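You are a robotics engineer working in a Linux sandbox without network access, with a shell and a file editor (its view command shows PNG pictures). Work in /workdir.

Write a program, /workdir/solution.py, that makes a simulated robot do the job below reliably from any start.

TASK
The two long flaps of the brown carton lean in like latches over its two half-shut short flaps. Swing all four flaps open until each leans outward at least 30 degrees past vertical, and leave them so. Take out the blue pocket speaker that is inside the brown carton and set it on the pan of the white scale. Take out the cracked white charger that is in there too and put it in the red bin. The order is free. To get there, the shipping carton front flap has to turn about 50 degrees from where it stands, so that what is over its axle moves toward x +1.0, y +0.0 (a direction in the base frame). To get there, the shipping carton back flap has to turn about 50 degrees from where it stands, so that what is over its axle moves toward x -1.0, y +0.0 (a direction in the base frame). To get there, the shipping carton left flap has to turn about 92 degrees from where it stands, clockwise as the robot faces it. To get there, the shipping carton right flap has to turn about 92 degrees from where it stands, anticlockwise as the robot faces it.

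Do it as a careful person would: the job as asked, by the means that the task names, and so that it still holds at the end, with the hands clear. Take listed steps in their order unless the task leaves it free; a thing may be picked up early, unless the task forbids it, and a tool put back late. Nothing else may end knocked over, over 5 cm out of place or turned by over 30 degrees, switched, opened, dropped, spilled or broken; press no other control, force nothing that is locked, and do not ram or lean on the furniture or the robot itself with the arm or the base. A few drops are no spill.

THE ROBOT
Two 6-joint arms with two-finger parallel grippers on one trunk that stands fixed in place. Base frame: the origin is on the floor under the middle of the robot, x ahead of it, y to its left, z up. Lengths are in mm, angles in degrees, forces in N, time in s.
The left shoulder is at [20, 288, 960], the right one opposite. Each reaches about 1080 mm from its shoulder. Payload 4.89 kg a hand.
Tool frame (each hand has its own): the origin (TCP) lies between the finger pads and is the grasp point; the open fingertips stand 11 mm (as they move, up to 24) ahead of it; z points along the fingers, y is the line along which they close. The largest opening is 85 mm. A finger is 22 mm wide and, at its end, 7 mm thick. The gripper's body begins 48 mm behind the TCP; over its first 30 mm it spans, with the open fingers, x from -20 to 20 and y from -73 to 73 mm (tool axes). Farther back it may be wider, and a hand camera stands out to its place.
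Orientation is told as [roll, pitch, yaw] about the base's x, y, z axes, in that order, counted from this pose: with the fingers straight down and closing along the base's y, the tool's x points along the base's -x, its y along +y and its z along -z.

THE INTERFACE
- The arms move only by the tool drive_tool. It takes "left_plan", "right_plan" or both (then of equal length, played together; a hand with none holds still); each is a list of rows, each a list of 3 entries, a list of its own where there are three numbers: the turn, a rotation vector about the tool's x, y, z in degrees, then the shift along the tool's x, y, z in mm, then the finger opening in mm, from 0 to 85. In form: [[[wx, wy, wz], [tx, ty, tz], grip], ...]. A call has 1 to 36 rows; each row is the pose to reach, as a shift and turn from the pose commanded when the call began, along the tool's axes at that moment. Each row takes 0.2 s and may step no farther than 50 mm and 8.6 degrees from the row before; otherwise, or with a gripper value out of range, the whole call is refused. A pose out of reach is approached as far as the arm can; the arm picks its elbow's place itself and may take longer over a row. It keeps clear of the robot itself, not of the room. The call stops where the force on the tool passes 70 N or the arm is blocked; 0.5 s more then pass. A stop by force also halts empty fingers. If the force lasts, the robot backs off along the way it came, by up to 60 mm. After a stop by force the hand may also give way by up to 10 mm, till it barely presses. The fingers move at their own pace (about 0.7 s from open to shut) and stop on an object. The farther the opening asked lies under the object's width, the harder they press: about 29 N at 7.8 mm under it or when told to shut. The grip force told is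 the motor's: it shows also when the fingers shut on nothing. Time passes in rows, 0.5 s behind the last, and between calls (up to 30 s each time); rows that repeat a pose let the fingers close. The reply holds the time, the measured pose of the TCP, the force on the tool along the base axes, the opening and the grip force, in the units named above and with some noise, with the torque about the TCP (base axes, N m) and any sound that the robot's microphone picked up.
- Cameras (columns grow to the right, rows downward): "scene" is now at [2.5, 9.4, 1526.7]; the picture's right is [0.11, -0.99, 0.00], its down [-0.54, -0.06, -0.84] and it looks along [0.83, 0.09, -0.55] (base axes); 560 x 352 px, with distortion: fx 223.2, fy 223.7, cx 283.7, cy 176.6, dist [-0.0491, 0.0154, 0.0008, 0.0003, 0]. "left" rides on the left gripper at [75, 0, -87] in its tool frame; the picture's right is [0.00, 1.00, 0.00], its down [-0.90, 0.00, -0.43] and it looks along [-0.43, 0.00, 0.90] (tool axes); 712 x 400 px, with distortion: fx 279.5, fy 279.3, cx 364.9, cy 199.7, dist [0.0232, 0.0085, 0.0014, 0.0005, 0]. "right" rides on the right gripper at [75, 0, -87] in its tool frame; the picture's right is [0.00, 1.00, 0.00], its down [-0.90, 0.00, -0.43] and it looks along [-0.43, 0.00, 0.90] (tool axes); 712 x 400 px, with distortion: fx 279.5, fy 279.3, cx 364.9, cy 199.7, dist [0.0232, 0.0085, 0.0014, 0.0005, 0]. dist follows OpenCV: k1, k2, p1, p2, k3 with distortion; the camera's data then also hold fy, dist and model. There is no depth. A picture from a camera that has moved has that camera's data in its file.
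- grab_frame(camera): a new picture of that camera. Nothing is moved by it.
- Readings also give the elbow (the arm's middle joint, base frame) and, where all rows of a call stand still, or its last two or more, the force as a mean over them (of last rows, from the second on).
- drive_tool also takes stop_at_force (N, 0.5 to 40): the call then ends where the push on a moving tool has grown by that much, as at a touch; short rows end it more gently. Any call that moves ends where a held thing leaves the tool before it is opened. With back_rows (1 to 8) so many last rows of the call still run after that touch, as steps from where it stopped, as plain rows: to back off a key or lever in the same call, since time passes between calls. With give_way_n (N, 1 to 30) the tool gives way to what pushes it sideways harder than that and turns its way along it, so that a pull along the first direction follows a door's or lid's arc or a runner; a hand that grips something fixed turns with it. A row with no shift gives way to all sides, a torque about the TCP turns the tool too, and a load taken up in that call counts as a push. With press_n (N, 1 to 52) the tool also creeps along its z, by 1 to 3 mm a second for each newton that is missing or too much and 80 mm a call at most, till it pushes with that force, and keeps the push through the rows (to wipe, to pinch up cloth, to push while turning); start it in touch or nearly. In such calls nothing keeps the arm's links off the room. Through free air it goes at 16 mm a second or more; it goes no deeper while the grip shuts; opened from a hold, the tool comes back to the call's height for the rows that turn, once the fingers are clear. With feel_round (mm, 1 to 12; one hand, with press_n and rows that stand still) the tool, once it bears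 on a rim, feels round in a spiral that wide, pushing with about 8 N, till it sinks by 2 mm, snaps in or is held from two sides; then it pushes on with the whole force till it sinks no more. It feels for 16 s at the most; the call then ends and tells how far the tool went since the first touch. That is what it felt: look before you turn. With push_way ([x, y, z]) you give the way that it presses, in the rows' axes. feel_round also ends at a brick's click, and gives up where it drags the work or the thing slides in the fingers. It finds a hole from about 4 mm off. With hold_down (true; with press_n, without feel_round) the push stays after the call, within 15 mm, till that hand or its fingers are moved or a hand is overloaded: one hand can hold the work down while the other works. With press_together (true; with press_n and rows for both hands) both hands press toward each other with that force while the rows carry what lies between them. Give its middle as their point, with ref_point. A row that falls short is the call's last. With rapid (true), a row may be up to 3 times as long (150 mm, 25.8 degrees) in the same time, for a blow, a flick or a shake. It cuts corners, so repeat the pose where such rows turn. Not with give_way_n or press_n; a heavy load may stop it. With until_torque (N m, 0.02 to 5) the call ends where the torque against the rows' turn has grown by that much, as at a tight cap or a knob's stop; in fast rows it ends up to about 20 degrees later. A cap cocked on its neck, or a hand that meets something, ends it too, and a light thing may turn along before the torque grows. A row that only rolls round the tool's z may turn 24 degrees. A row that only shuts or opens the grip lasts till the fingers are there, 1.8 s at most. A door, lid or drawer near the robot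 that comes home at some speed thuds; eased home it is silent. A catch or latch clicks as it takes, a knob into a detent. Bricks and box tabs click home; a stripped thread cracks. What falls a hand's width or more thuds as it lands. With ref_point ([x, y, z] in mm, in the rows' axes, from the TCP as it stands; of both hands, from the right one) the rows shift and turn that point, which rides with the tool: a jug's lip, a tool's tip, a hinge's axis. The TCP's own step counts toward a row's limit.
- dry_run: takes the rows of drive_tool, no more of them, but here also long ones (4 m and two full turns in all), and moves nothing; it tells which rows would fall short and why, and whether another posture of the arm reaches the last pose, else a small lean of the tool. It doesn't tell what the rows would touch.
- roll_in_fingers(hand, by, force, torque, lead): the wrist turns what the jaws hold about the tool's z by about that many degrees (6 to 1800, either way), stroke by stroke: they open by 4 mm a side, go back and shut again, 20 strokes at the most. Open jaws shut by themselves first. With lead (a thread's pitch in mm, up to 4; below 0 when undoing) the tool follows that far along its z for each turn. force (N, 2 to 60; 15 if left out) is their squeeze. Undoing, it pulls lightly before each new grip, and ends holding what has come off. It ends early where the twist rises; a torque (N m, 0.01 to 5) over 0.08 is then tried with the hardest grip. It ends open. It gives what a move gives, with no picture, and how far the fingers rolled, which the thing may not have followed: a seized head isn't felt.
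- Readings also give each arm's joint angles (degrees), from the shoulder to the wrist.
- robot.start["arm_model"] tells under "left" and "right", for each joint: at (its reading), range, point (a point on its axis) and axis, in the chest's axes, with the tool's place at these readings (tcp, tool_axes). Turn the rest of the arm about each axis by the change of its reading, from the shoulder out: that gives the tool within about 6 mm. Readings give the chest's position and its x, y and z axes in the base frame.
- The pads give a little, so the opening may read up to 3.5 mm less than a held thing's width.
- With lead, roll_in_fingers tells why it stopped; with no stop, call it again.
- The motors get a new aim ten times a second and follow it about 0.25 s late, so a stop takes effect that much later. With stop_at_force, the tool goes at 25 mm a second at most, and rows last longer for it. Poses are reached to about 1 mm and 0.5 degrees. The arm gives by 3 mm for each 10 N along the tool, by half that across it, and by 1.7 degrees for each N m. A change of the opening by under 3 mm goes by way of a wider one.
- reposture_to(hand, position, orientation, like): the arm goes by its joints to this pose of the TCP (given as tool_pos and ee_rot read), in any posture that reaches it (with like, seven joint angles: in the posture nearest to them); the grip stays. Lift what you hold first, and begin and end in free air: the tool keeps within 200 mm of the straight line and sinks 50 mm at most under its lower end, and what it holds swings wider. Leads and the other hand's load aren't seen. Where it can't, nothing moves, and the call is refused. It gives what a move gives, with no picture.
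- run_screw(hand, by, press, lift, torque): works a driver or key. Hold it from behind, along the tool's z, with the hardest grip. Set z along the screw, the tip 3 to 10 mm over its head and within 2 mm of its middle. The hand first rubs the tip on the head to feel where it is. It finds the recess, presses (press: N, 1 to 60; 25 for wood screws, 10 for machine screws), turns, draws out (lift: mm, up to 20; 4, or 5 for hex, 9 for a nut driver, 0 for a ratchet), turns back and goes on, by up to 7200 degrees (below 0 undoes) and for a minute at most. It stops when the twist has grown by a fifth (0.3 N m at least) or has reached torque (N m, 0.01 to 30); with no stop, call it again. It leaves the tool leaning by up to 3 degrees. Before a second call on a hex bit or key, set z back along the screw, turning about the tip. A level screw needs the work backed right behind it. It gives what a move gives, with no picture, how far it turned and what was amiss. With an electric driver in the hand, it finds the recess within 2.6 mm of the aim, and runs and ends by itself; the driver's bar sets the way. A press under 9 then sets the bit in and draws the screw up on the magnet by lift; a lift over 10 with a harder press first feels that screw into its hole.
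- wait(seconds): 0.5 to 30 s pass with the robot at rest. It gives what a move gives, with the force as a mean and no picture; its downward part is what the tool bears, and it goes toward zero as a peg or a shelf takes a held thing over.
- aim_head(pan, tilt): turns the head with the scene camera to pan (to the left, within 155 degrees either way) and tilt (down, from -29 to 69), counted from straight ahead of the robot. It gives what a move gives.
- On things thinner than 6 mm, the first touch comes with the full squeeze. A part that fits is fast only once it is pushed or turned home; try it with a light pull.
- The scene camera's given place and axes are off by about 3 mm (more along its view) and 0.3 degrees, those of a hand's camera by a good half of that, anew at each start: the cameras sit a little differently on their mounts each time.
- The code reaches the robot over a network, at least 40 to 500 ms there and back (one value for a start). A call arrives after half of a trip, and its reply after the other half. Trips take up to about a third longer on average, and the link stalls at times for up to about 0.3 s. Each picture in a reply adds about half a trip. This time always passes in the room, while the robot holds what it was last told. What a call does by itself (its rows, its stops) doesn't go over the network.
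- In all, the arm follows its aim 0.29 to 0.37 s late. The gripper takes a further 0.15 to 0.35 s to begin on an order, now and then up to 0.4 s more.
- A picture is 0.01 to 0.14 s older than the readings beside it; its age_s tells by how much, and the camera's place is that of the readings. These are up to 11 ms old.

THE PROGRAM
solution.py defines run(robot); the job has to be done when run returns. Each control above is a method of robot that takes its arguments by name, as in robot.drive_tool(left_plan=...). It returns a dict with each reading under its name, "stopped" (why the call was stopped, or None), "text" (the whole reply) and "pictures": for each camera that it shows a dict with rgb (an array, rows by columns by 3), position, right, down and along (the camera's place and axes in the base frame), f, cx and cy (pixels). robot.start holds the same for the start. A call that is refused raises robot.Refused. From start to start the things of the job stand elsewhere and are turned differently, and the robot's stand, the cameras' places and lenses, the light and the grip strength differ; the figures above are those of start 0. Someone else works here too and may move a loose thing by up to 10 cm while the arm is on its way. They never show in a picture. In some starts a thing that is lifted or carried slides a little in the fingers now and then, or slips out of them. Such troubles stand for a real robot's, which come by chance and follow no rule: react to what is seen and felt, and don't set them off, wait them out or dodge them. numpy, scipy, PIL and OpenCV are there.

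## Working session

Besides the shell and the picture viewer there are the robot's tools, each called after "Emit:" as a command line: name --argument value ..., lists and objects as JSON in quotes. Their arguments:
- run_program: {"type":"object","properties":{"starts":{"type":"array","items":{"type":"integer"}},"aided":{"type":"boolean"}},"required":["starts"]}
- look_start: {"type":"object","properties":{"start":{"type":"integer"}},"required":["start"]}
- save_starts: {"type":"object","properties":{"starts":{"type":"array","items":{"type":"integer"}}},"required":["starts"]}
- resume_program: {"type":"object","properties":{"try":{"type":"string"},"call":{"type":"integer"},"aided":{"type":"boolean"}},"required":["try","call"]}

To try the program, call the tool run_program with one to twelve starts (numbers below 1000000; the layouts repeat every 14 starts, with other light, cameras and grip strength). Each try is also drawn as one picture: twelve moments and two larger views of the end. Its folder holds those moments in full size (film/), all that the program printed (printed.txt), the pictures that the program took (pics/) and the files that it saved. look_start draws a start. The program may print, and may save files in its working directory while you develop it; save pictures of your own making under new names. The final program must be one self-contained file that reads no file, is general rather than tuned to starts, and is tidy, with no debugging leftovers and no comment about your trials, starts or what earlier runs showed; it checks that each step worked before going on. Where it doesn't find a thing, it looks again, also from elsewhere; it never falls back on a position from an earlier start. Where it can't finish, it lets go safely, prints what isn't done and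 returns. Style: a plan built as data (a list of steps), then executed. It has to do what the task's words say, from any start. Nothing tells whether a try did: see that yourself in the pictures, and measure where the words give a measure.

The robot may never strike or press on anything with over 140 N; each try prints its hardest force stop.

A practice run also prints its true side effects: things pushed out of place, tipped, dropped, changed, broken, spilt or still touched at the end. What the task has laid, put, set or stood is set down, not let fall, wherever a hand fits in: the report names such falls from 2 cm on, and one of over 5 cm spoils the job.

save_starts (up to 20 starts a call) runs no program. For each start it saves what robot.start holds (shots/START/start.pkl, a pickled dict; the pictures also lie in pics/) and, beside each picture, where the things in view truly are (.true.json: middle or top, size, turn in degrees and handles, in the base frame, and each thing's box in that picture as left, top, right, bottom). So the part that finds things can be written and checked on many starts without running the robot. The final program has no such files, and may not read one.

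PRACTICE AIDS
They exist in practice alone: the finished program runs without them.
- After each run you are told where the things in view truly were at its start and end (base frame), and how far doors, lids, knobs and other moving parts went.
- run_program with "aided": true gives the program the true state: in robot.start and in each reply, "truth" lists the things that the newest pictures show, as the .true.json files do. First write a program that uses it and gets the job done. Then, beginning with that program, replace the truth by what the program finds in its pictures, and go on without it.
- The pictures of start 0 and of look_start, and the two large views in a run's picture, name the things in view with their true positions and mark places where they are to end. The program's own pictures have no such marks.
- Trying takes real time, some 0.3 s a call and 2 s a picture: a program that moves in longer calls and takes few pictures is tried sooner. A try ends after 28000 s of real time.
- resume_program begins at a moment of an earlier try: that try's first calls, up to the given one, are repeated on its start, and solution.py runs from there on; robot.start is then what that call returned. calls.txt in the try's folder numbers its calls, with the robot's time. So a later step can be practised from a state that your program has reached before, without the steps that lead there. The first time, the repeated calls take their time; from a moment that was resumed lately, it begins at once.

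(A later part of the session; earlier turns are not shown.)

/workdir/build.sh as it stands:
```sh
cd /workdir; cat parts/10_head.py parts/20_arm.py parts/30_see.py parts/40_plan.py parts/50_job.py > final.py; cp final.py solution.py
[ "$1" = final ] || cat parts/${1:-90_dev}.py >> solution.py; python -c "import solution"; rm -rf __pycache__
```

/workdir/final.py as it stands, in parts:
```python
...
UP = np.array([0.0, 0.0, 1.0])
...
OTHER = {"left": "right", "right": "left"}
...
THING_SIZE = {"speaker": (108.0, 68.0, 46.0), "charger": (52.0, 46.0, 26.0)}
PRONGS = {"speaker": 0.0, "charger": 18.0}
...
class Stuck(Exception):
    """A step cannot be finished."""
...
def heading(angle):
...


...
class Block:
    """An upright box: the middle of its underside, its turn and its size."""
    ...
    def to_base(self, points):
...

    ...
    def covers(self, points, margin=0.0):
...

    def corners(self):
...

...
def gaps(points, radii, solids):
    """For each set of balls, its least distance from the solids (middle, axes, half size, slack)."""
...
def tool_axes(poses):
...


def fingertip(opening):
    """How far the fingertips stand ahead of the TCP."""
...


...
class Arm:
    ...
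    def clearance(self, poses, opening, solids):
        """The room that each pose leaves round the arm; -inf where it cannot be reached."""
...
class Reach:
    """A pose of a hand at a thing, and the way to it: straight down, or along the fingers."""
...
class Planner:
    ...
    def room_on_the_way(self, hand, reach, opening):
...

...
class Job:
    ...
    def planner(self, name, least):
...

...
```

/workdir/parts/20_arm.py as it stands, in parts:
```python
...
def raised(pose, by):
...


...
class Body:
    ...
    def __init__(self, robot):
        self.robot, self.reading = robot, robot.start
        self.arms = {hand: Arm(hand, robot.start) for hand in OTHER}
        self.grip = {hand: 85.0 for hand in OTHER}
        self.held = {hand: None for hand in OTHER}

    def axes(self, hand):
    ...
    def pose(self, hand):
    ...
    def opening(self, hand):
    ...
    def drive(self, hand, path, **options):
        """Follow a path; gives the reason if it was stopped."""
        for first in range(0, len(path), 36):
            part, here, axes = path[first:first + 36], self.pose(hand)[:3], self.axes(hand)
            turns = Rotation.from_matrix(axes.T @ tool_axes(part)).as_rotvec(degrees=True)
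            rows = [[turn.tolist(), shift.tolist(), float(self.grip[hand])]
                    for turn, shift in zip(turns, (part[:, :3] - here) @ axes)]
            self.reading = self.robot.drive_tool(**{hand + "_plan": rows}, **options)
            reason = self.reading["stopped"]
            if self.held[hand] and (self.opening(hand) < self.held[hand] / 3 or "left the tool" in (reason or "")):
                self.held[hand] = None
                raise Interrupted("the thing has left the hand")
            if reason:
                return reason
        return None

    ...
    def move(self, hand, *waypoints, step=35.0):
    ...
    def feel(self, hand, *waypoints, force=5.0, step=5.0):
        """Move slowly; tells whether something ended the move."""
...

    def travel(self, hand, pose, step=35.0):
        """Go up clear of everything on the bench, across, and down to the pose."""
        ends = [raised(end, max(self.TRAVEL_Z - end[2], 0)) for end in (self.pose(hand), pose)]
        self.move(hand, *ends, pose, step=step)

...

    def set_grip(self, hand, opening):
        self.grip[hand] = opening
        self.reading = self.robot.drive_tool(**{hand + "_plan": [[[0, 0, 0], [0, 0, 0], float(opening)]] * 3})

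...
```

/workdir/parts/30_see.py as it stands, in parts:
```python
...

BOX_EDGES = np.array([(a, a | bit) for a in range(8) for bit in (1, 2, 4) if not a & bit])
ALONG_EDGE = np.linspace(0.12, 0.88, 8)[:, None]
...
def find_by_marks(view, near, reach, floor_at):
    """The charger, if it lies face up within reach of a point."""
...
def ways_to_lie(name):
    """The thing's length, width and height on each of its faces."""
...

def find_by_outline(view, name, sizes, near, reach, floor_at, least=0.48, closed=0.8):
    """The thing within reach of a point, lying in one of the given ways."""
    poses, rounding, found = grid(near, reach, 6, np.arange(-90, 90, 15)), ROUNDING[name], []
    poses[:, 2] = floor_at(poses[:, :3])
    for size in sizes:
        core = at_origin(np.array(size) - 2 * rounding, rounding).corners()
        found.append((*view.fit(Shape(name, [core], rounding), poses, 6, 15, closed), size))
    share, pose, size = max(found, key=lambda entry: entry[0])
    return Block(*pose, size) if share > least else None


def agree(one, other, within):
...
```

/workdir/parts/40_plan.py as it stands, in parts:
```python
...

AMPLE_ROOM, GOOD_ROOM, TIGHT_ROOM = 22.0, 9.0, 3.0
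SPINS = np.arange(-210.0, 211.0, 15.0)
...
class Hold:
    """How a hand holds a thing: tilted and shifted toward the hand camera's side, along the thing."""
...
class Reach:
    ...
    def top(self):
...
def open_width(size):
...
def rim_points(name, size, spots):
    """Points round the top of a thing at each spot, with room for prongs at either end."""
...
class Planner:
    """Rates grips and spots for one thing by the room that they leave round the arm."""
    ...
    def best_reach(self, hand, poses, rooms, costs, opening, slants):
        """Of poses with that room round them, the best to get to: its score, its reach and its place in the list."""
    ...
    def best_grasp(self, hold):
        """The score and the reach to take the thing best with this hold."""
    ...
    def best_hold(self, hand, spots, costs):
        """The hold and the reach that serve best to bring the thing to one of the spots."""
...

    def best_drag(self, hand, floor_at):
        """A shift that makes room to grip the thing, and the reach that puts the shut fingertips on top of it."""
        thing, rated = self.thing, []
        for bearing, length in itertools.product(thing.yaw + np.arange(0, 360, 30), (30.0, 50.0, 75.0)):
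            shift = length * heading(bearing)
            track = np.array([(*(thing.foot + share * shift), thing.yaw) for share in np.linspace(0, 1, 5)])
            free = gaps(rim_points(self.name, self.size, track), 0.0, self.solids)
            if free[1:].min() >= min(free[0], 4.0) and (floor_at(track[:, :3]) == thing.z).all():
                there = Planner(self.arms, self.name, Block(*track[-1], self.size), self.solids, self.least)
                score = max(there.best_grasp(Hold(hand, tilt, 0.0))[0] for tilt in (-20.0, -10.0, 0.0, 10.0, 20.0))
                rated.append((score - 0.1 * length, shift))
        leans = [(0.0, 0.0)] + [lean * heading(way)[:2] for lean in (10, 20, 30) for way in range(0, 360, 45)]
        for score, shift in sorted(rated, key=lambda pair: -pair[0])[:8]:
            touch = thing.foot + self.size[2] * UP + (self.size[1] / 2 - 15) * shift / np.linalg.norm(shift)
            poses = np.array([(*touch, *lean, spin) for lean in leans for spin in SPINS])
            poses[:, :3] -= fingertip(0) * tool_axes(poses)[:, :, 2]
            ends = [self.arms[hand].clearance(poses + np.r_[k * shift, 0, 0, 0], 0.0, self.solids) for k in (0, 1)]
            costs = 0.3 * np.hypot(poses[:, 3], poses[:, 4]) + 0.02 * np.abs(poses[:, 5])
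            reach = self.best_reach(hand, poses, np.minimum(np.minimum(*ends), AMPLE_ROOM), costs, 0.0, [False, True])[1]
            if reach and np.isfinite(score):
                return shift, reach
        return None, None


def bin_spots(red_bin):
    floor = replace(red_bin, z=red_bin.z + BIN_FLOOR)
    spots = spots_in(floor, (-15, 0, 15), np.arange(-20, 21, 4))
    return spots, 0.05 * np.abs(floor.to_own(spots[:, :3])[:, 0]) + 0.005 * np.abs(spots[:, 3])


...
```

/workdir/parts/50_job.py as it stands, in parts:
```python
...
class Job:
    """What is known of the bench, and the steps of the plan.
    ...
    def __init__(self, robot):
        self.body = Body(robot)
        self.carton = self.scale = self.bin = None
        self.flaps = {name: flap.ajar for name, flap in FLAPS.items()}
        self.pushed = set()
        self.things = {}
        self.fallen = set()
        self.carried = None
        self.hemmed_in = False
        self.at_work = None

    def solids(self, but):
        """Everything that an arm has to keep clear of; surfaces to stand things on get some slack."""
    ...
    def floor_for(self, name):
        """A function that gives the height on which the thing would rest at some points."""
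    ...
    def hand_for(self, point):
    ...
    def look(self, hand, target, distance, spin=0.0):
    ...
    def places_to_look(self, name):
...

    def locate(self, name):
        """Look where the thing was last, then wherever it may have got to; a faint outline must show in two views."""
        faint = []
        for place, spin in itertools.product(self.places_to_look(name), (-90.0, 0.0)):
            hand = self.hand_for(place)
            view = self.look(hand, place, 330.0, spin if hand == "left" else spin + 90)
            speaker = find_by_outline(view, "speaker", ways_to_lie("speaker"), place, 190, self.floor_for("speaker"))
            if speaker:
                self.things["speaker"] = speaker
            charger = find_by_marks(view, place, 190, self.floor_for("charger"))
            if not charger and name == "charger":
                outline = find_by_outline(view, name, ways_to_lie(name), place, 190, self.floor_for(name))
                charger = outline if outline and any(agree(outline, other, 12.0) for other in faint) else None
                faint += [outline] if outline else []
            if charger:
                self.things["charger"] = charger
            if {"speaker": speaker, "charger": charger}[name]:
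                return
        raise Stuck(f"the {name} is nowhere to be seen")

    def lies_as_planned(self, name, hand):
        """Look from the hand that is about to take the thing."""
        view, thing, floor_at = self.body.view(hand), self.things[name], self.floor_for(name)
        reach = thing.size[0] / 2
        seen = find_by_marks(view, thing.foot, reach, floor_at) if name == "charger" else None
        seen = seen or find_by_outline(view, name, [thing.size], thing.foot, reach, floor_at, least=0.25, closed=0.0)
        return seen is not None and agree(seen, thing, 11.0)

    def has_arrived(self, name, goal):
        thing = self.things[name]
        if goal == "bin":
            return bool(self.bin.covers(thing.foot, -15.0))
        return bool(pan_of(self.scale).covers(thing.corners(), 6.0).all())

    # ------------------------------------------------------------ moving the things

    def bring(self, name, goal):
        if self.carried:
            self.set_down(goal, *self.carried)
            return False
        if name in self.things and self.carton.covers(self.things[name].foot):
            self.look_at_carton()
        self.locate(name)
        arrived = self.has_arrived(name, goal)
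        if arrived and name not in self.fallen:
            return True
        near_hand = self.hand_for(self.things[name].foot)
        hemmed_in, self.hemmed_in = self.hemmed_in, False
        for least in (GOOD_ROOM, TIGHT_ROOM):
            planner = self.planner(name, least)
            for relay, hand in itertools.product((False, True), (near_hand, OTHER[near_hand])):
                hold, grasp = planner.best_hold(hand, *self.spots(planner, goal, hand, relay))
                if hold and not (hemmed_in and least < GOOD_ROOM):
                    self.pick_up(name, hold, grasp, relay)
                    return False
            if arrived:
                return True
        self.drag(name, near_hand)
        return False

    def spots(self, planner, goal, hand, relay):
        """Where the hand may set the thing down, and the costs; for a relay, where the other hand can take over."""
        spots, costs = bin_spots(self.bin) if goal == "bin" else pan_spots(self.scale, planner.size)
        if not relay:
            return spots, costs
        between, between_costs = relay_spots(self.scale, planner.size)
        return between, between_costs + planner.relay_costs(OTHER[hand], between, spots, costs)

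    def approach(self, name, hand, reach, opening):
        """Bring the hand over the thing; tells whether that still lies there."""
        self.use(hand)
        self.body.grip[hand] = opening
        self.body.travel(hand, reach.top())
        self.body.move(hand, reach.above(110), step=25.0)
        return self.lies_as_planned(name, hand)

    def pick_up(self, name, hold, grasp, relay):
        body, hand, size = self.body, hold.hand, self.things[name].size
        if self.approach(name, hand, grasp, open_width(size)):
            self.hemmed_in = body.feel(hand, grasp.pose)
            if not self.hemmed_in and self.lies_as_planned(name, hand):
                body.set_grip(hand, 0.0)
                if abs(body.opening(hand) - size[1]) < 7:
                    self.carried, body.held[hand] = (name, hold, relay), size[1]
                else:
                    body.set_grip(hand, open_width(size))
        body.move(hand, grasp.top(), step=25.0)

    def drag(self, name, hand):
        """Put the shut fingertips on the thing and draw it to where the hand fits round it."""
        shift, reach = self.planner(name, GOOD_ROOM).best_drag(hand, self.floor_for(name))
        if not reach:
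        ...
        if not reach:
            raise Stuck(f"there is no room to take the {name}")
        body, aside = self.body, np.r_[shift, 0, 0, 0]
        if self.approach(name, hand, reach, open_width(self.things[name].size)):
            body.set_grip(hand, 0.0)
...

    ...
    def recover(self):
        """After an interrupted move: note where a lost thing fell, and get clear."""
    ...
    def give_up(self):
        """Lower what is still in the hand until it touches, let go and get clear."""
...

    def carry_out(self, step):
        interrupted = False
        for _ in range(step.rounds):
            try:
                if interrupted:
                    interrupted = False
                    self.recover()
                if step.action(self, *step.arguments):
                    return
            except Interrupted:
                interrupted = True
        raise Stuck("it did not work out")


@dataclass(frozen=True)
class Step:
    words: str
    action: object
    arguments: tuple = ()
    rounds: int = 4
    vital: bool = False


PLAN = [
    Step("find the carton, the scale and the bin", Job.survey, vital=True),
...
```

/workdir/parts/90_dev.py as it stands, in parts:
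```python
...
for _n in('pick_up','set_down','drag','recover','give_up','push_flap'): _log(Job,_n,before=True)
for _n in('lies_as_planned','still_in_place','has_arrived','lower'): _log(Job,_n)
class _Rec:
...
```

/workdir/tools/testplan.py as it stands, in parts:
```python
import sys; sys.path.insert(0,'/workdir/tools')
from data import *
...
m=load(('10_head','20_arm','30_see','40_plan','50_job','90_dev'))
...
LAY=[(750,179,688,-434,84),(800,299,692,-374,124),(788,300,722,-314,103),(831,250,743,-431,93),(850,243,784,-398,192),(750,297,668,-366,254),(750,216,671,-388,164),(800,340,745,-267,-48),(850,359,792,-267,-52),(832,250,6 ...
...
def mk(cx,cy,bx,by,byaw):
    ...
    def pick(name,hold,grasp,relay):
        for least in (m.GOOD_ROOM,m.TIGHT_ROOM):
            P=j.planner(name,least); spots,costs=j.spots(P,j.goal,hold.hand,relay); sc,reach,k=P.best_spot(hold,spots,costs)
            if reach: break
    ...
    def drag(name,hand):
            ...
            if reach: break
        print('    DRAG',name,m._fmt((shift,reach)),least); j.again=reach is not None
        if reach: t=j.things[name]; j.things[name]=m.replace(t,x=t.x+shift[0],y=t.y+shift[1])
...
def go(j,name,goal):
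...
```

View /workdir/runs/008_start1/film.png

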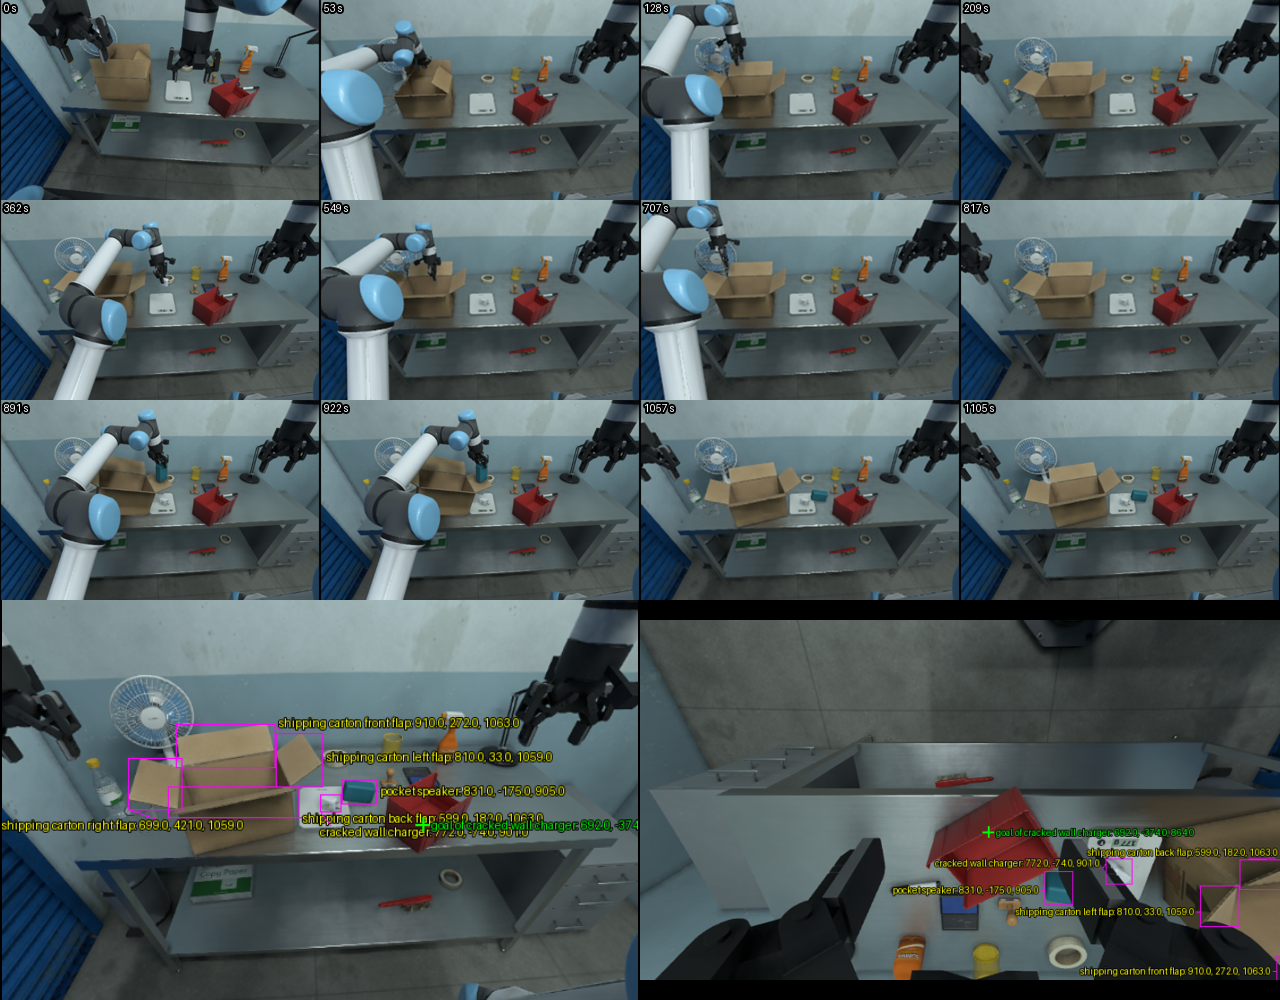

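```bash
cd /workdir && cat > tools/sweep.py <<'E'
import sys,io,contextlib; sys.path.insert(0,'/workdir/tools')
from testplan import *
rng=np.random.default_rng(int(sys.argv[1])); m.print=lambda *a,**k:None
for n in range(int(sys.argv[2])):
    L=LAY[rng.integers(14)]; j=mk(*L); name=['charger','speaker'][n%2]
    if name=='speaker': del j.things['charger']
    t=j.things[name]
    while True:
        d=rng.uniform(55,100)*m.heading(rng.uniform(0,360)); u=m.replace(t,x=t.x+d[0],y=t.y+d[1],yaw=90+rng.uniform(-15,15))
        pts=np.vstack([u.corners(),u.to_base([-u.size[0]/2-m.PRONGS[name],0,0])])
        if j.carton.covers(pts,-5).all() and not any(o.covers(np.vstack([pts,u.foot]),3).any() for k,o in j.things.items() if k!=name): break
    j.things[name]=u; f=io.StringIO(); t0=time.time()
    with contextlib.redirect_stdout(f): go(j,name,{'charger':'bin','speaker':'scale'}[name])
    o=[l.strip() for l in f.getvalue().split('\n') if 'DRAG' in l or 'links' in l]
    first=next((l for l in o if 'links' in l),'NONE').split('->')[0][8:]
    print(L[:2],name[0],(round(u.x-L[0]),round(u.y-L[1]),round(u.yaw)),' '.join(l[13:] for l in o if 'DRAG' in l),'|',first,'%.0fs'%(time.time()-t0),flush=True)
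E
(timeout 560 python3 tools/sweep.py 1 24 > /tmp/s1 & timeout 560 python3 tools/sweep.py 2 24 > /tmp/s2; wait); cat /tmp/s1 /tmp/s2 | sed 's/, /,/g'
```

```text
(750,216) c (-61,92,100) ([46.9,-17.2,0.0] R([702,299,915,-14,14,60])) 9.0 | (H(left -10 0) R([736,288,899,-2,10,100]) True) links 35 hand 28  3s
(800,340) s (-30,25,89)  | (H(left 0 0) R([771,365,904,-12,0,89]) False) links 57 hand 17  0s
(800,304) c (70,89,94) ([-49.9,-3.7,0.0] R([859,389,916,7,7,0])) 9.0 | (H(left -5 0) R([820,388,899,0,5,94]) True) links 26 hand 18  3s
(800,299) s (53,11,100) ([-46.9,17.4,0.0] R([835,317,936,0,0,-45])) 9.0 | (H(left 0 0) R([806,328,905,0,0,-80]) False) links 44 hand 25  4s
(750,179) c (55,91,101) ([-49.1,-9.2,0.0] R([795,266,916,7,7,45])) 9.0 | (H(left -10 0) R([757,259,899,-2,10,101]) True) links 30 hand 30  3s
(832,250) s (67,-57,94) ([-49.9,-3.8,0.0] R([876,192,936,10,0,-60])) 9.0 | (H(left 0 0) R([849,189,905,0,0,-86]) True) links 38 hand 19  6s
(831,250) c (-61,67,102) ([47.5,-15.6,0.0] R([785,314,915,-20,0,45])) 9.0 | (H(left -5 0) R([817,300,899,-1,5,102]) True) links 35 hand 27  3s
(779,250) s (21,27,100)  | (H(left 0 0) R([800,277,905,6,1,-80]) False) links 36 hand 20  0s
(850,243) c (73,63,83) ([-49.6,6.2,0.0] R([911,307,916,10,0,-30])) 9.0 | (H(left -5 0) R([873,311,899,1,5,83]) True) links 28 hand 17  2s
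(750,179) s (58,-14,94) ([-44.9,21.9,0.0] R([787,173,936,10,0,-60])) 9.0 | (H(left 5 0) R([763,186,905,0,5,-86]) False) links 59 hand 23  2s
(779,250) c (-68,41,81) ([70.1,26.7,0.0] R([725,288,915,-14,14,60])) 9.0 | (H(left -5 0) R([781,316,899,1,5,81]) True) links 28 hand 36  2s
(750,297) s (4,40,83)  | (H(left 5 0) R([754,337,905,-1,-5,83]) False) links 33 hand 31  0s
(850,243) c (-43,103,88)  | (H(left -10 0) R([810,343,899,-12,10,88]) True) links 34 hand 13  1s
(800,299) s (-51,-4,78)  | (H(left 25 -14) R([753,310,904,-17,-22,78]) True) links 23 hand 3  4s
(750,179) c (80,46,98) ([-69.7,27.8,0.0] R([818,228,916,10,0,-30])) 3.0 | (H(left -10 0) R([760,250,899,-1,10,98]) True) links 34 hand 27  3s
(788,300) s (-58,-56,81) ([49.4,-7.5,0.0] R([751,244,936,-7,-7,-60])) 9.0 | (H(left 0 0) R([779,237,905,0,0,-99]) False) links 46 hand 27  3s
(831,250) c (-80,117,84) ([30.3,-68.6,0.0] R([763,351,913,-21,21,135])) 3.0 | (H(left 5 0) R([784,299,899,-12,-4,84]) True) links 34 hand 7  3s
(800,299) s (66,6,97) ([-49.6,-6.1,0.0] R([843,302,936,10,0,-60])) 9.0 | (H(left 0 14) R([815,312,905,0,0,-83]) False) links 45 hand 21  3s
(832,250) c (72,49,94) ([-49.9,-3.3,0.0] R([891,298,916,10,0,-30])) 9.0 | (H(left 5 0) R([854,294,899,0,5,-86]) True) links 36 hand 17  2s
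(788,300) s (68,-86,81) ([-58.3,47.2,0.0] R([838,228,936,7,-7,45])) 9.0 | (H(left 0 0) R([798,261,905,0,0,-99]) False) links 48 hand 27  3s
(750,179) c (-53,109,90)  | (H(left -10 0) R([700,285,899,-12,10,90]) True) links 27 hand 4  2s
(800,304) s (-56,-58,104) ([48.1,-13.7,0.0] R([763,241,936,0,0,-135])) 9.0 | (H(left 0 14) R([789,246,905,0,0,-76]) False) links 44 hand 26  4s
(779,250) c (-83,91,81) ([74.1,-11.4,0.0] R([712,331,913,-21,21,-45])) 9.0 | (H(left -10 0) R([770,327,899,2,10,81]) True) links 30 hand 28  2s
(831,250) s (-8,40,100)  | (H(left 0 0) R([823,290,905,0,0,100]) True) links 38 hand 29  3s
(682,250) c (-9,117,95)  | (H(left -25 0) R([674,361,898,-2,25,95]) True) links 32 hand 21  1s
(831,250) s (47,5,88) ([-42.4,26.5,0.0] R([862,265,936,0,0,-45])) 9.0 | (H(left 0 0) R([836,281,905,0,0,88]) True) links 39 hand 32  6s
(832,250) c (-67,114,81) ([58.0,-47.6,0.0] R([777,353,915,-14,14,60])) 9.0 | (H(left -5 0) R([823,315,899,1,5,81]) True) links 29 hand 29  3s
(832,250) s (-37,22,103)  | (H(left 0 0) R([796,272,904,-12,-3,-77]) True) links 51 hand 10  3s
(831,250) c (67,114,78) (None None) 3.0 |  1s
(750,216) s (58,-46,96) ([-45.7,20.3,0.0] R([790,178,936,0,0,45])) 9.0 | (H(left 0 0) R([762,191,905,0,0,-84]) False) links 58 hand 24  3s
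(850,359) c (-83,6,98) ([59.1,46.2,0.0] R([782,370,915,-20,0,135])) 9.0 | (H(left 5 0) R([828,413,899,-5,-6,98]) True) links 33 hand 24  3s
(750,216) s (24,9,80)  | (H(left 0 -14) R([771,211,905,6,-1,-100]) False) links 38 hand 19  0s
(750,216) c (62,113,76) ([-35.0,-35.7,0.0] R([804,321,916,7,7,60])) 3.0 | (H(left -15 0) R([777,290,899,4,15,76]) True) links 32 hand 18  3s
(788,300) s (-16,-5,103)  | (H(left 0 14) R([775,281,905,0,0,103]) False) links 42 hand 23  0s
(831,250) c (-16,113,75)  | (H(left -15 0) R([815,359,899,-2,16,75]) True) links 26 hand 13  1s
(779,250) s (-44,-23,86)  | (H(left 0 -14) R([737,240,904,-12,1,86]) False) links 62 hand 4  1s
(779,250) c (33,104,81)  | (H(left -15 0) R([812,351,899,2,15,81]) True) links 23 hand 10  1s
(800,340) s (-24,11,93)  | (H(left 0 0) R([777,351,904,-12,-1,-87]) False) links 58 hand 23  0s
(750,179) c (-59,35,98) ([39.3,30.9,0.0] R([701,219,916,-10,0,135])) 9.0 | (H(left -10 0) R([730,243,899,-1,10,98]) True) links 37 hand 21  3s
(831,250) s (23,-7,89)  | (H(left 0 0) R([854,243,905,6,0,89]) True) links 30 hand 18  3s
(800,299) c (64,-11,99) (None None) 3.0 |  2s
(832,250) s (57,-68,93) ([-44.7,22.4,0.0] R([872,190,936,0,0,-45])) 9.0 | (H(left 0 0) R([844,204,905,0,0,-87]) True) links 39 hand 24  5s
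(800,304) c (-78,-1,104) ([20.6,72.1,0.0] R([732,311,915,-20,0,135])) 3.0 | (H(left 20 0) R([747,371,898,-16,16,-76]) True) links 48 hand 4  3s
(800,299) s (31,22,91)  | (H(left 0 0) R([830,320,905,6,0,-89]) False) links 35 hand 11  0s
(800,340) c (60,61,102) ([-48.9,-10.6,0.0] R([849,397,916,7,7,-45])) 9.0 | (H(left -5 0) R([811,389,899,-1,5,102]) True) links 40 hand 27  3s
(850,243) s (24,22,83)  | (H(left 0 14) R([872,251,905,6,-1,83]) True) links 26 hand 19  3s
(788,300) c (-65,20,94) ([33.1,67.3,0.0] R([733,321,915,-14,14,135])) 9.0 | (H(left -5 0) R([758,386,899,-6,5,94]) True) links 32 hand 18  3s
(750,216) s (-48,-21,92) ([44.2,-23.4,0.0] R([719,186,936,0,0,-60])) 9.0 | (H(left 0 0) R([746,172,905,0,0,-88]) False) links 49 hand 33  4s
```

```bash
cd /workdir && cat > tools/t1.py <<'E'
import sys; sys.path.insert(0,'/workdir/tools')
from testplan import *
j=mk(831,250,743,-431,93); j.things['charger']=m.Block(831+67,250+114,866,78,m.THING_SIZE['charger'])
P=j.planner('charger',-50); t=P.thing
for inset in (0,8,14):
  for b in (215,):
    touch=t.foot+26*m.UP+inset*m.heading(b)
    leans=[(0.,0.)]+[l*m.heading(w)[:2] for l in (10,20,30) for w in range(0,360,45)]
    poses=np.array([(*touch,*l,s) for l in leans for s in m.SPINS]); poses[:,:3]-=m.fingertip(0)*m.tool_axes(poses)[:,:,2]
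    r=j.body.arms['left'].clearance(poses,0.,P.solids)
    for k in np.argsort(-r)[:4]: print(inset,poses[k].round(),r[k].round(1),round(P.room_on_the_way('left',m.Reach(poses[k],False),0.),1),round(P.room_on_the_way('left',m.Reach(poses[k],True),0.),1))
E
python3 tools/t1.py
```

```text
0 [892. 358. 915.  14.  14. 105.] 1.9 3.8 6.2
0 [892. 358. 915.  14.  14.  60.] 1.9 6.7 9.1
0 [892. 358. 915.  14.  14.  45.] 1.9 6.5 8.9
0 [892. 358. 915.  14.  14.  90.] 1.9 3.3 5.7
8 [886. 354. 915.  14.  14.  75.] 4.2 9.9 12.3
8 [886. 354. 915.  14.  14.  90.] 4.2 9.8 12.2
8 [886. 354. 915.  14.  14. 105.] 4.2 10.4 12.8
8 [886. 354. 915.  14.  14. 120.] 4.2 12.3 13.2
14 [881. 350. 915.  14.  14. 135.] 5.9 10.7 13.1
14 [881. 350. 915.  14.  14.  30.] 5.9 7.7 10.1
14 [881. 350. 915.  14.  14. 120.] 5.9 14.0 14.9
14 [881. 350. 915.  14.  14. 105.] 5.9 14.0 14.9
```

```bash
cd /workdir && python3 - <<'E'
def sub(s,a,b,new):
    i=s.index(a); j=s.index(b,i); return s[:i]+new+s[j:]
def rep(s,a,b):
    assert s.count(a)==1,(a,s.count(a)); return s.replace(a,b)

p='parts/20_arm.py'; s=open(p).read()
s=rep(s,'''        self.held = {hand: None for hand in OTHER}
''','''        self.held = {hand: None for hand in OTHER}      # the size of the thing in each hand
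''')
s=rep(s,"self.opening(hand) < self.held[hand] / 3","self.opening(hand) < self.held[hand][1] / 3")
s=sub(s,"    def travel(self","    def set_grip",'''    def lifted(self, hand, pose):
        """The pose, raised till the hand and what it holds are clear of everything on the bench."""
        hang = max(self.held[hand][2] - 46, 0) if self.held[hand] else 0
        return raised(pose, max(self.TRAVEL_Z + hang - pose[2], 0))

    def travel(self, hand, pose, step=35.0):
        self.move(hand, self.lifted(hand, self.pose(hand)), self.lifted(hand, pose), pose, step=step)

    def rise(self, hand):
        self.move(hand, self.lifted(hand, self.pose(hand)), step=25.0)

''')
open(p,'w').write(s)

p='parts/40_plan.py'; s=open(p).read()
s=rep(s,"AMPLE_ROOM, GOOD_ROOM, TIGHT_ROOM = 22.0, 9.0, 3.0","AMPLE_ROOM, GOOD_ROOM, TIGHT_ROOM, GRAZING = 22.0, 9.0, 4.0, -4.0")
s=sub(s,"    def best_drag","def bin_spots",'''    def drags(self, hand, floor_at):
        """Shifts of the thing, best first: to where it can be gripped or, failing that, to where it lies freer."""
        thing, rated = self.thing, []
        for bearing, length in itertools.product(thing.yaw + np.arange(0, 360, 22.5), (30.0, 50.0, 75.0)):
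            shift = length * heading(bearing)
            track = np.array([(*(thing.foot + share * shift), thing.yaw) for share in np.linspace(0, 1, 5)])
            free = gaps(rim_points(self.name, self.size, track), 0.0, self.solids)
            if free[1:].min() >= min(free[0] - 3, 4.0) and (floor_at(track[:, :3]) == thing.z).all():
                there = Planner(self.arms, self.name, Block(*track[-1], self.size), self.solids, self.least)
                score = max(there.best_grasp(Hold(hand, tilt, 0.0))[0] for tilt in (-20.0, -10.0, 0.0, 10.0, 20.0))
                if np.isfinite(score) or free[-1] > free[0] + 8:
                    rated.append((max(score, min(free[-1], 50) - 70) - 0.1 * length, shift))
        return [shift for _, shift in sorted(rated, key=lambda pair: -pair[0])]

    def reach_to_drag(self, hand, shift):
        """The reach that puts the shut fingertips on the thing's leading side, with room to draw it along."""
        lead = (self.size[1] / 2 - 12) * shift / np.linalg.norm(shift)
        leans = [(0.0, 0.0)] + [lean * heading(way)[:2] for lean in (8, 16, 24, 32) for way in range(0, 360, 45)]
        poses = np.array([(*(self.thing.foot + self.size[2] * UP + lead), *lean, spin) for lean in leans for spin in SPINS])
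        poses[:, :3] -= fingertip(0) * tool_axes(poses)[:, :, 2]
        ends = [self.arms[hand].clearance(poses + np.r_[k * shift, 0, 0, 0], 0.0, self.solids) for k in (0, 1)]
        costs = 0.3 * np.hypot(poses[:, 3], poses[:, 4]) + 0.02 * np.abs(poses[:, 5])
        return self.best_reach(hand, poses, np.minimum(np.minimum(*ends), AMPLE_ROOM), costs, 0.0, [False, True])[1]


''')
open(p,'w').write(s)

p='parts/50_job.py'; s=open(p).read()
s=rep(s,'''        self.things = {}
        self.fallen = set()
        self.carried = None
        self.hemmed_in = False
''','''        self.things = {}
        self.astray = set()     # things that have left the hand without being set down
        self.carried = None
        self.snags = 0          # times in a row that the hand met something on its way to a grip
''')
s=sub(s,"    def locate(self","    def has_arrived",'''    def locate(self, name):
        """Look where the thing was last, then wherever it may have got to."""
        faint = []
        for place, spin in itertools.product(self.places_to_look(name), (-90.0, 0.0)):
            hand = self.hand_for(place)
            view = self.look(hand, place, 330.0, spin if hand == "left" else spin + 90)
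            if name in self.note_things(view, place):
                return
            seen = self.seen_in_place(view, name) if name in self.things and name not in self.astray else None
            if not seen:
                outline = find_by_outline(view, name, ways_to_lie(name), place, 190, self.floor_for(name), FAINT[name])
                seen = outline if outline and any(agree(outline, other, 12.0) for other in faint) else None
                faint += [outline] if outline else []
            if seen:
                self.things[name] = seen
                return
        raise Stuck(f"the {name} is nowhere to be seen")

    def note_things(self, view, place):
        """Note the things that show plainly round a place, and give their names."""
        speaker = find_by_outline(view, "speaker", ways_to_lie("speaker"), place, 190, self.floor_for("speaker"), 0.48)
        self.things.update({"speaker": speaker} if speaker else {})
        charger = find_by_marks(view, place, 190, self.floor_for("charger"))
        self.things.update({"charger": charger} if charger else {})
        return [name for name, thing in (("speaker", speaker), ("charger", charger)) if thing]

    def seen_in_place(self, view, name):
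        """The thing, if it shows at least faintly just where it is thought to lie."""
        thing, floor_at = self.things[name], self.floor_for(name)
        reach = thing.size[0] / 2
        seen = find_by_marks(view, thing.foot, reach, floor_at) if name == "charger" else None
        seen = seen or find_by_outline(view, name, [thing.size], thing.foot, reach, floor_at, 0.25, closed=0.0)
        return seen if seen and agree(seen, thing, 11.0) else None

''')
s=sub(s,"        arrived = self.has_arrived","    def spots(",'''        arrived = self.has_arrived(name, goal)
        if arrived and name not in self.astray:
            return True
        near_hand = self.hand_for(self.things[name].foot)
        for least in (GOOD_ROOM, TIGHT_ROOM)[:2 - self.snags]:
            planner = self.planner(name, least)
            for relay, hand in itertools.product((False, True), (near_hand, OTHER[near_hand])):
                hold, grasp = planner.best_hold(hand, *self.spots(planner, goal, hand, relay))
                if hold:
                    self.pick_up(name, hold, grasp, relay)
                    return False
        self.snags = 0
        if not arrived:
            self.drag(name, near_hand)
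        return arrived

''')
s=rep(s,"        return self.lies_as_planned(name, hand)\n","        return self.seen_in_place(self.body.view(hand), name) is not None\n")
s=sub(s,"            self.hemmed_in = body.feel","        body.move(hand, grasp.top()",'''            self.snags = self.snags + 1 if body.feel(hand, grasp.pose) else 0
            if not self.snags and self.seen_in_place(body.view(hand), name):
                body.set_grip(hand, 0.0)
                if abs(body.opening(hand) - size[1]) < 7:
                    self.carried, body.held[hand] = (name, hold, relay), size
                else:
                    body.set_grip(hand, open_width(size))
                    self.astray.add(name)
''')
s=sub(s,"    def drag(self","        body, aside = ",'''    def plan_drag(self, name, hand):
        shifts = self.planner(name, GOOD_ROOM).drags(hand, self.floor_for(name))[:8]
        for least, shift in itertools.product((GOOD_ROOM, TIGHT_ROOM, GRAZING), shifts):
            reach = self.planner(name, least).reach_to_drag(hand, shift)
            if reach:
                return shift, reach
        raise Stuck(f"there is no room to take the {name}")

    def drag(self, name, hand):
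        """Put the shut fingertips on the thing and draw it to where the hand fits round it."""
        shift, reach = self.plan_drag(name, hand)
''')
s=s.replace("self.fallen","self.astray")
s=sub(s,"    def carry_out","@dataclass",'''    def carry_out(self, step):
        """Work at a step until it is found done; gives the reason if it is not."""
        trouble, reason = False, "it did not work out"
        for _ in range(step.rounds):
            try:
                if trouble:
                    trouble = False
                    self.recover()
                if step.action(self, *step.arguments):
                    return None
            except (Interrupted, self.body.robot.Refused):
                trouble = True
            except Stuck as stuck:
                reason = str(stuck)
                break
        with contextlib.suppress(Interrupted, self.body.robot.Refused):
            self.give_up()
        return reason


''')
s=s[:s.index("PLAN = [")]+'''WORK = [
    Step("open the long flaps", Job.open_flaps, ("back", "front")),
    Step("open the short flaps", Job.open_flaps, ("right", "left")),
    Step("put the charger in the bin", Job.bring, ("charger", "bin"), rounds=24),
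    Step("set the speaker on the scale", Job.bring, ("speaker", "scale"), rounds=24),
]
PLAN = [
    Step("find the carton, the scale and the bin", Job.survey, vital=True),
    *WORK,
    *WORK,      # once more, to see that it all still holds and to mend what does not
    Step("clear the hands", Job.clear_hands),
]


def run(robot):
    job = Job(robot)
    undone = {step: "not begun" for step in PLAN}
    for step in PLAN:
        undone[step] = job.carry_out(step)
        if undone[step] and step.vital:
            break
    for step, reason in undone.items():
        if reason:
            print(f"Not done: {step.words} ({reason}).")
'''
open(p,'w').write(s)

p='parts/30_see.py'; s=open(p).read()
s=rep(s,"floor_at, least=0.48, closed=0.8):","floor_at, least, closed=0.8):")
s=rep(s,'''    """The thing within reach of a point, lying in one of the given ways."""''','''    """The thing within reach of a point, lying in one of the given ways, if that share of its outline shows."""''')
s=rep(s,"BOX_EDGES = ",'''FAINT = {"speaker": 0.35, "charger": 0.48}      # the share of an outline that counts if two views agree on it
BOX_EDGES = ''')
open(p,'w').write(s)

p='parts/90_dev.py'; s=open(p).read()
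s=rep(s,"'lies_as_planned'","'seen_in_place','carry_out'"); open(p,'w').write(s)
p='tools/testplan.py'; s=open(p).read()
s=sub(s,"        for least in (m.GOOD_ROOM,m.TIGHT_ROOM):\n            shift,reach","        print('    DRAG'",'''        try: shift,reach=j.plan_drag(name,hand); least=round(float(j.body.arms[hand].clearance(reach.pose[None],0.,j.solids(name))[0]))
        except m.Stuck: shift=reach=least=None
''')
open(p,'w').write(s)
E
sh build.sh; (timeout 560 python3 tools/sweep.py 2 40 > /tmp/s1 & timeout 560 python3 tools/sweep.py 3 40 > /tmp/s2; wait); cat /tmp/s1 /tmp/s2 | sed 's/, /,/g' | grep -E 'None|NONE|\) -?[0-8] |\) [0-9-]+ \(|hand -?[0-5] '; cat /tmp/s1 /tmp/s2 | wc -l
```

```text
(750,216) c (62,113,76) ([-43.0,-25.5,0.0] R([803,317,915,0,16,45])) 6 | (H(left -15 0) R([768,300,899,4,15,76]) True) links 27 hand 26  4s
(779,250) s (-44,-23,86)  | (H(left 5 -14) R([737,241,904,-12,-4,86]) False) links 61 hand 4  1s
(800,299) c (64,-11,99) ([-11.5,74.1,0.0] R([859,299,916,8,0,0])) 11 ([-48.6,11.8,0.0] R([842,365,916,0,0,45])) 17 | (H(left -5 0) R([804,373,899,-1,5,99]) True) links 31 hand 30  4s
(800,263) c (-72,-6,80) ([13.3,73.8,0.0] R([737,268,915,-16,0,135])) 15 ([49.2,-8.9,0.0] R([759,329,915,-16,0,45])) 26 | (H(left -5 0) R([790,321,899,1,5,80]) True) links 33 hand 28  4s
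(850,359) c (76,122,88) ([-31.2,-68.2,0.0] R([916,466,915,11,11,45])) 5 | (H(left 5 0) R([893,411,899,6,5,-92]) True) links 19 hand 5  3s
(779,250) s (45,-17,99)  | (H(left 5 -14) R([821,247,904,13,-3,99]) False) links 19 hand 5  2s
(832,250) c (-52,91,95)  | (H(left -5 0) R([783,340,899,-12,4,95]) True) links 30 hand 5  2s
80
```

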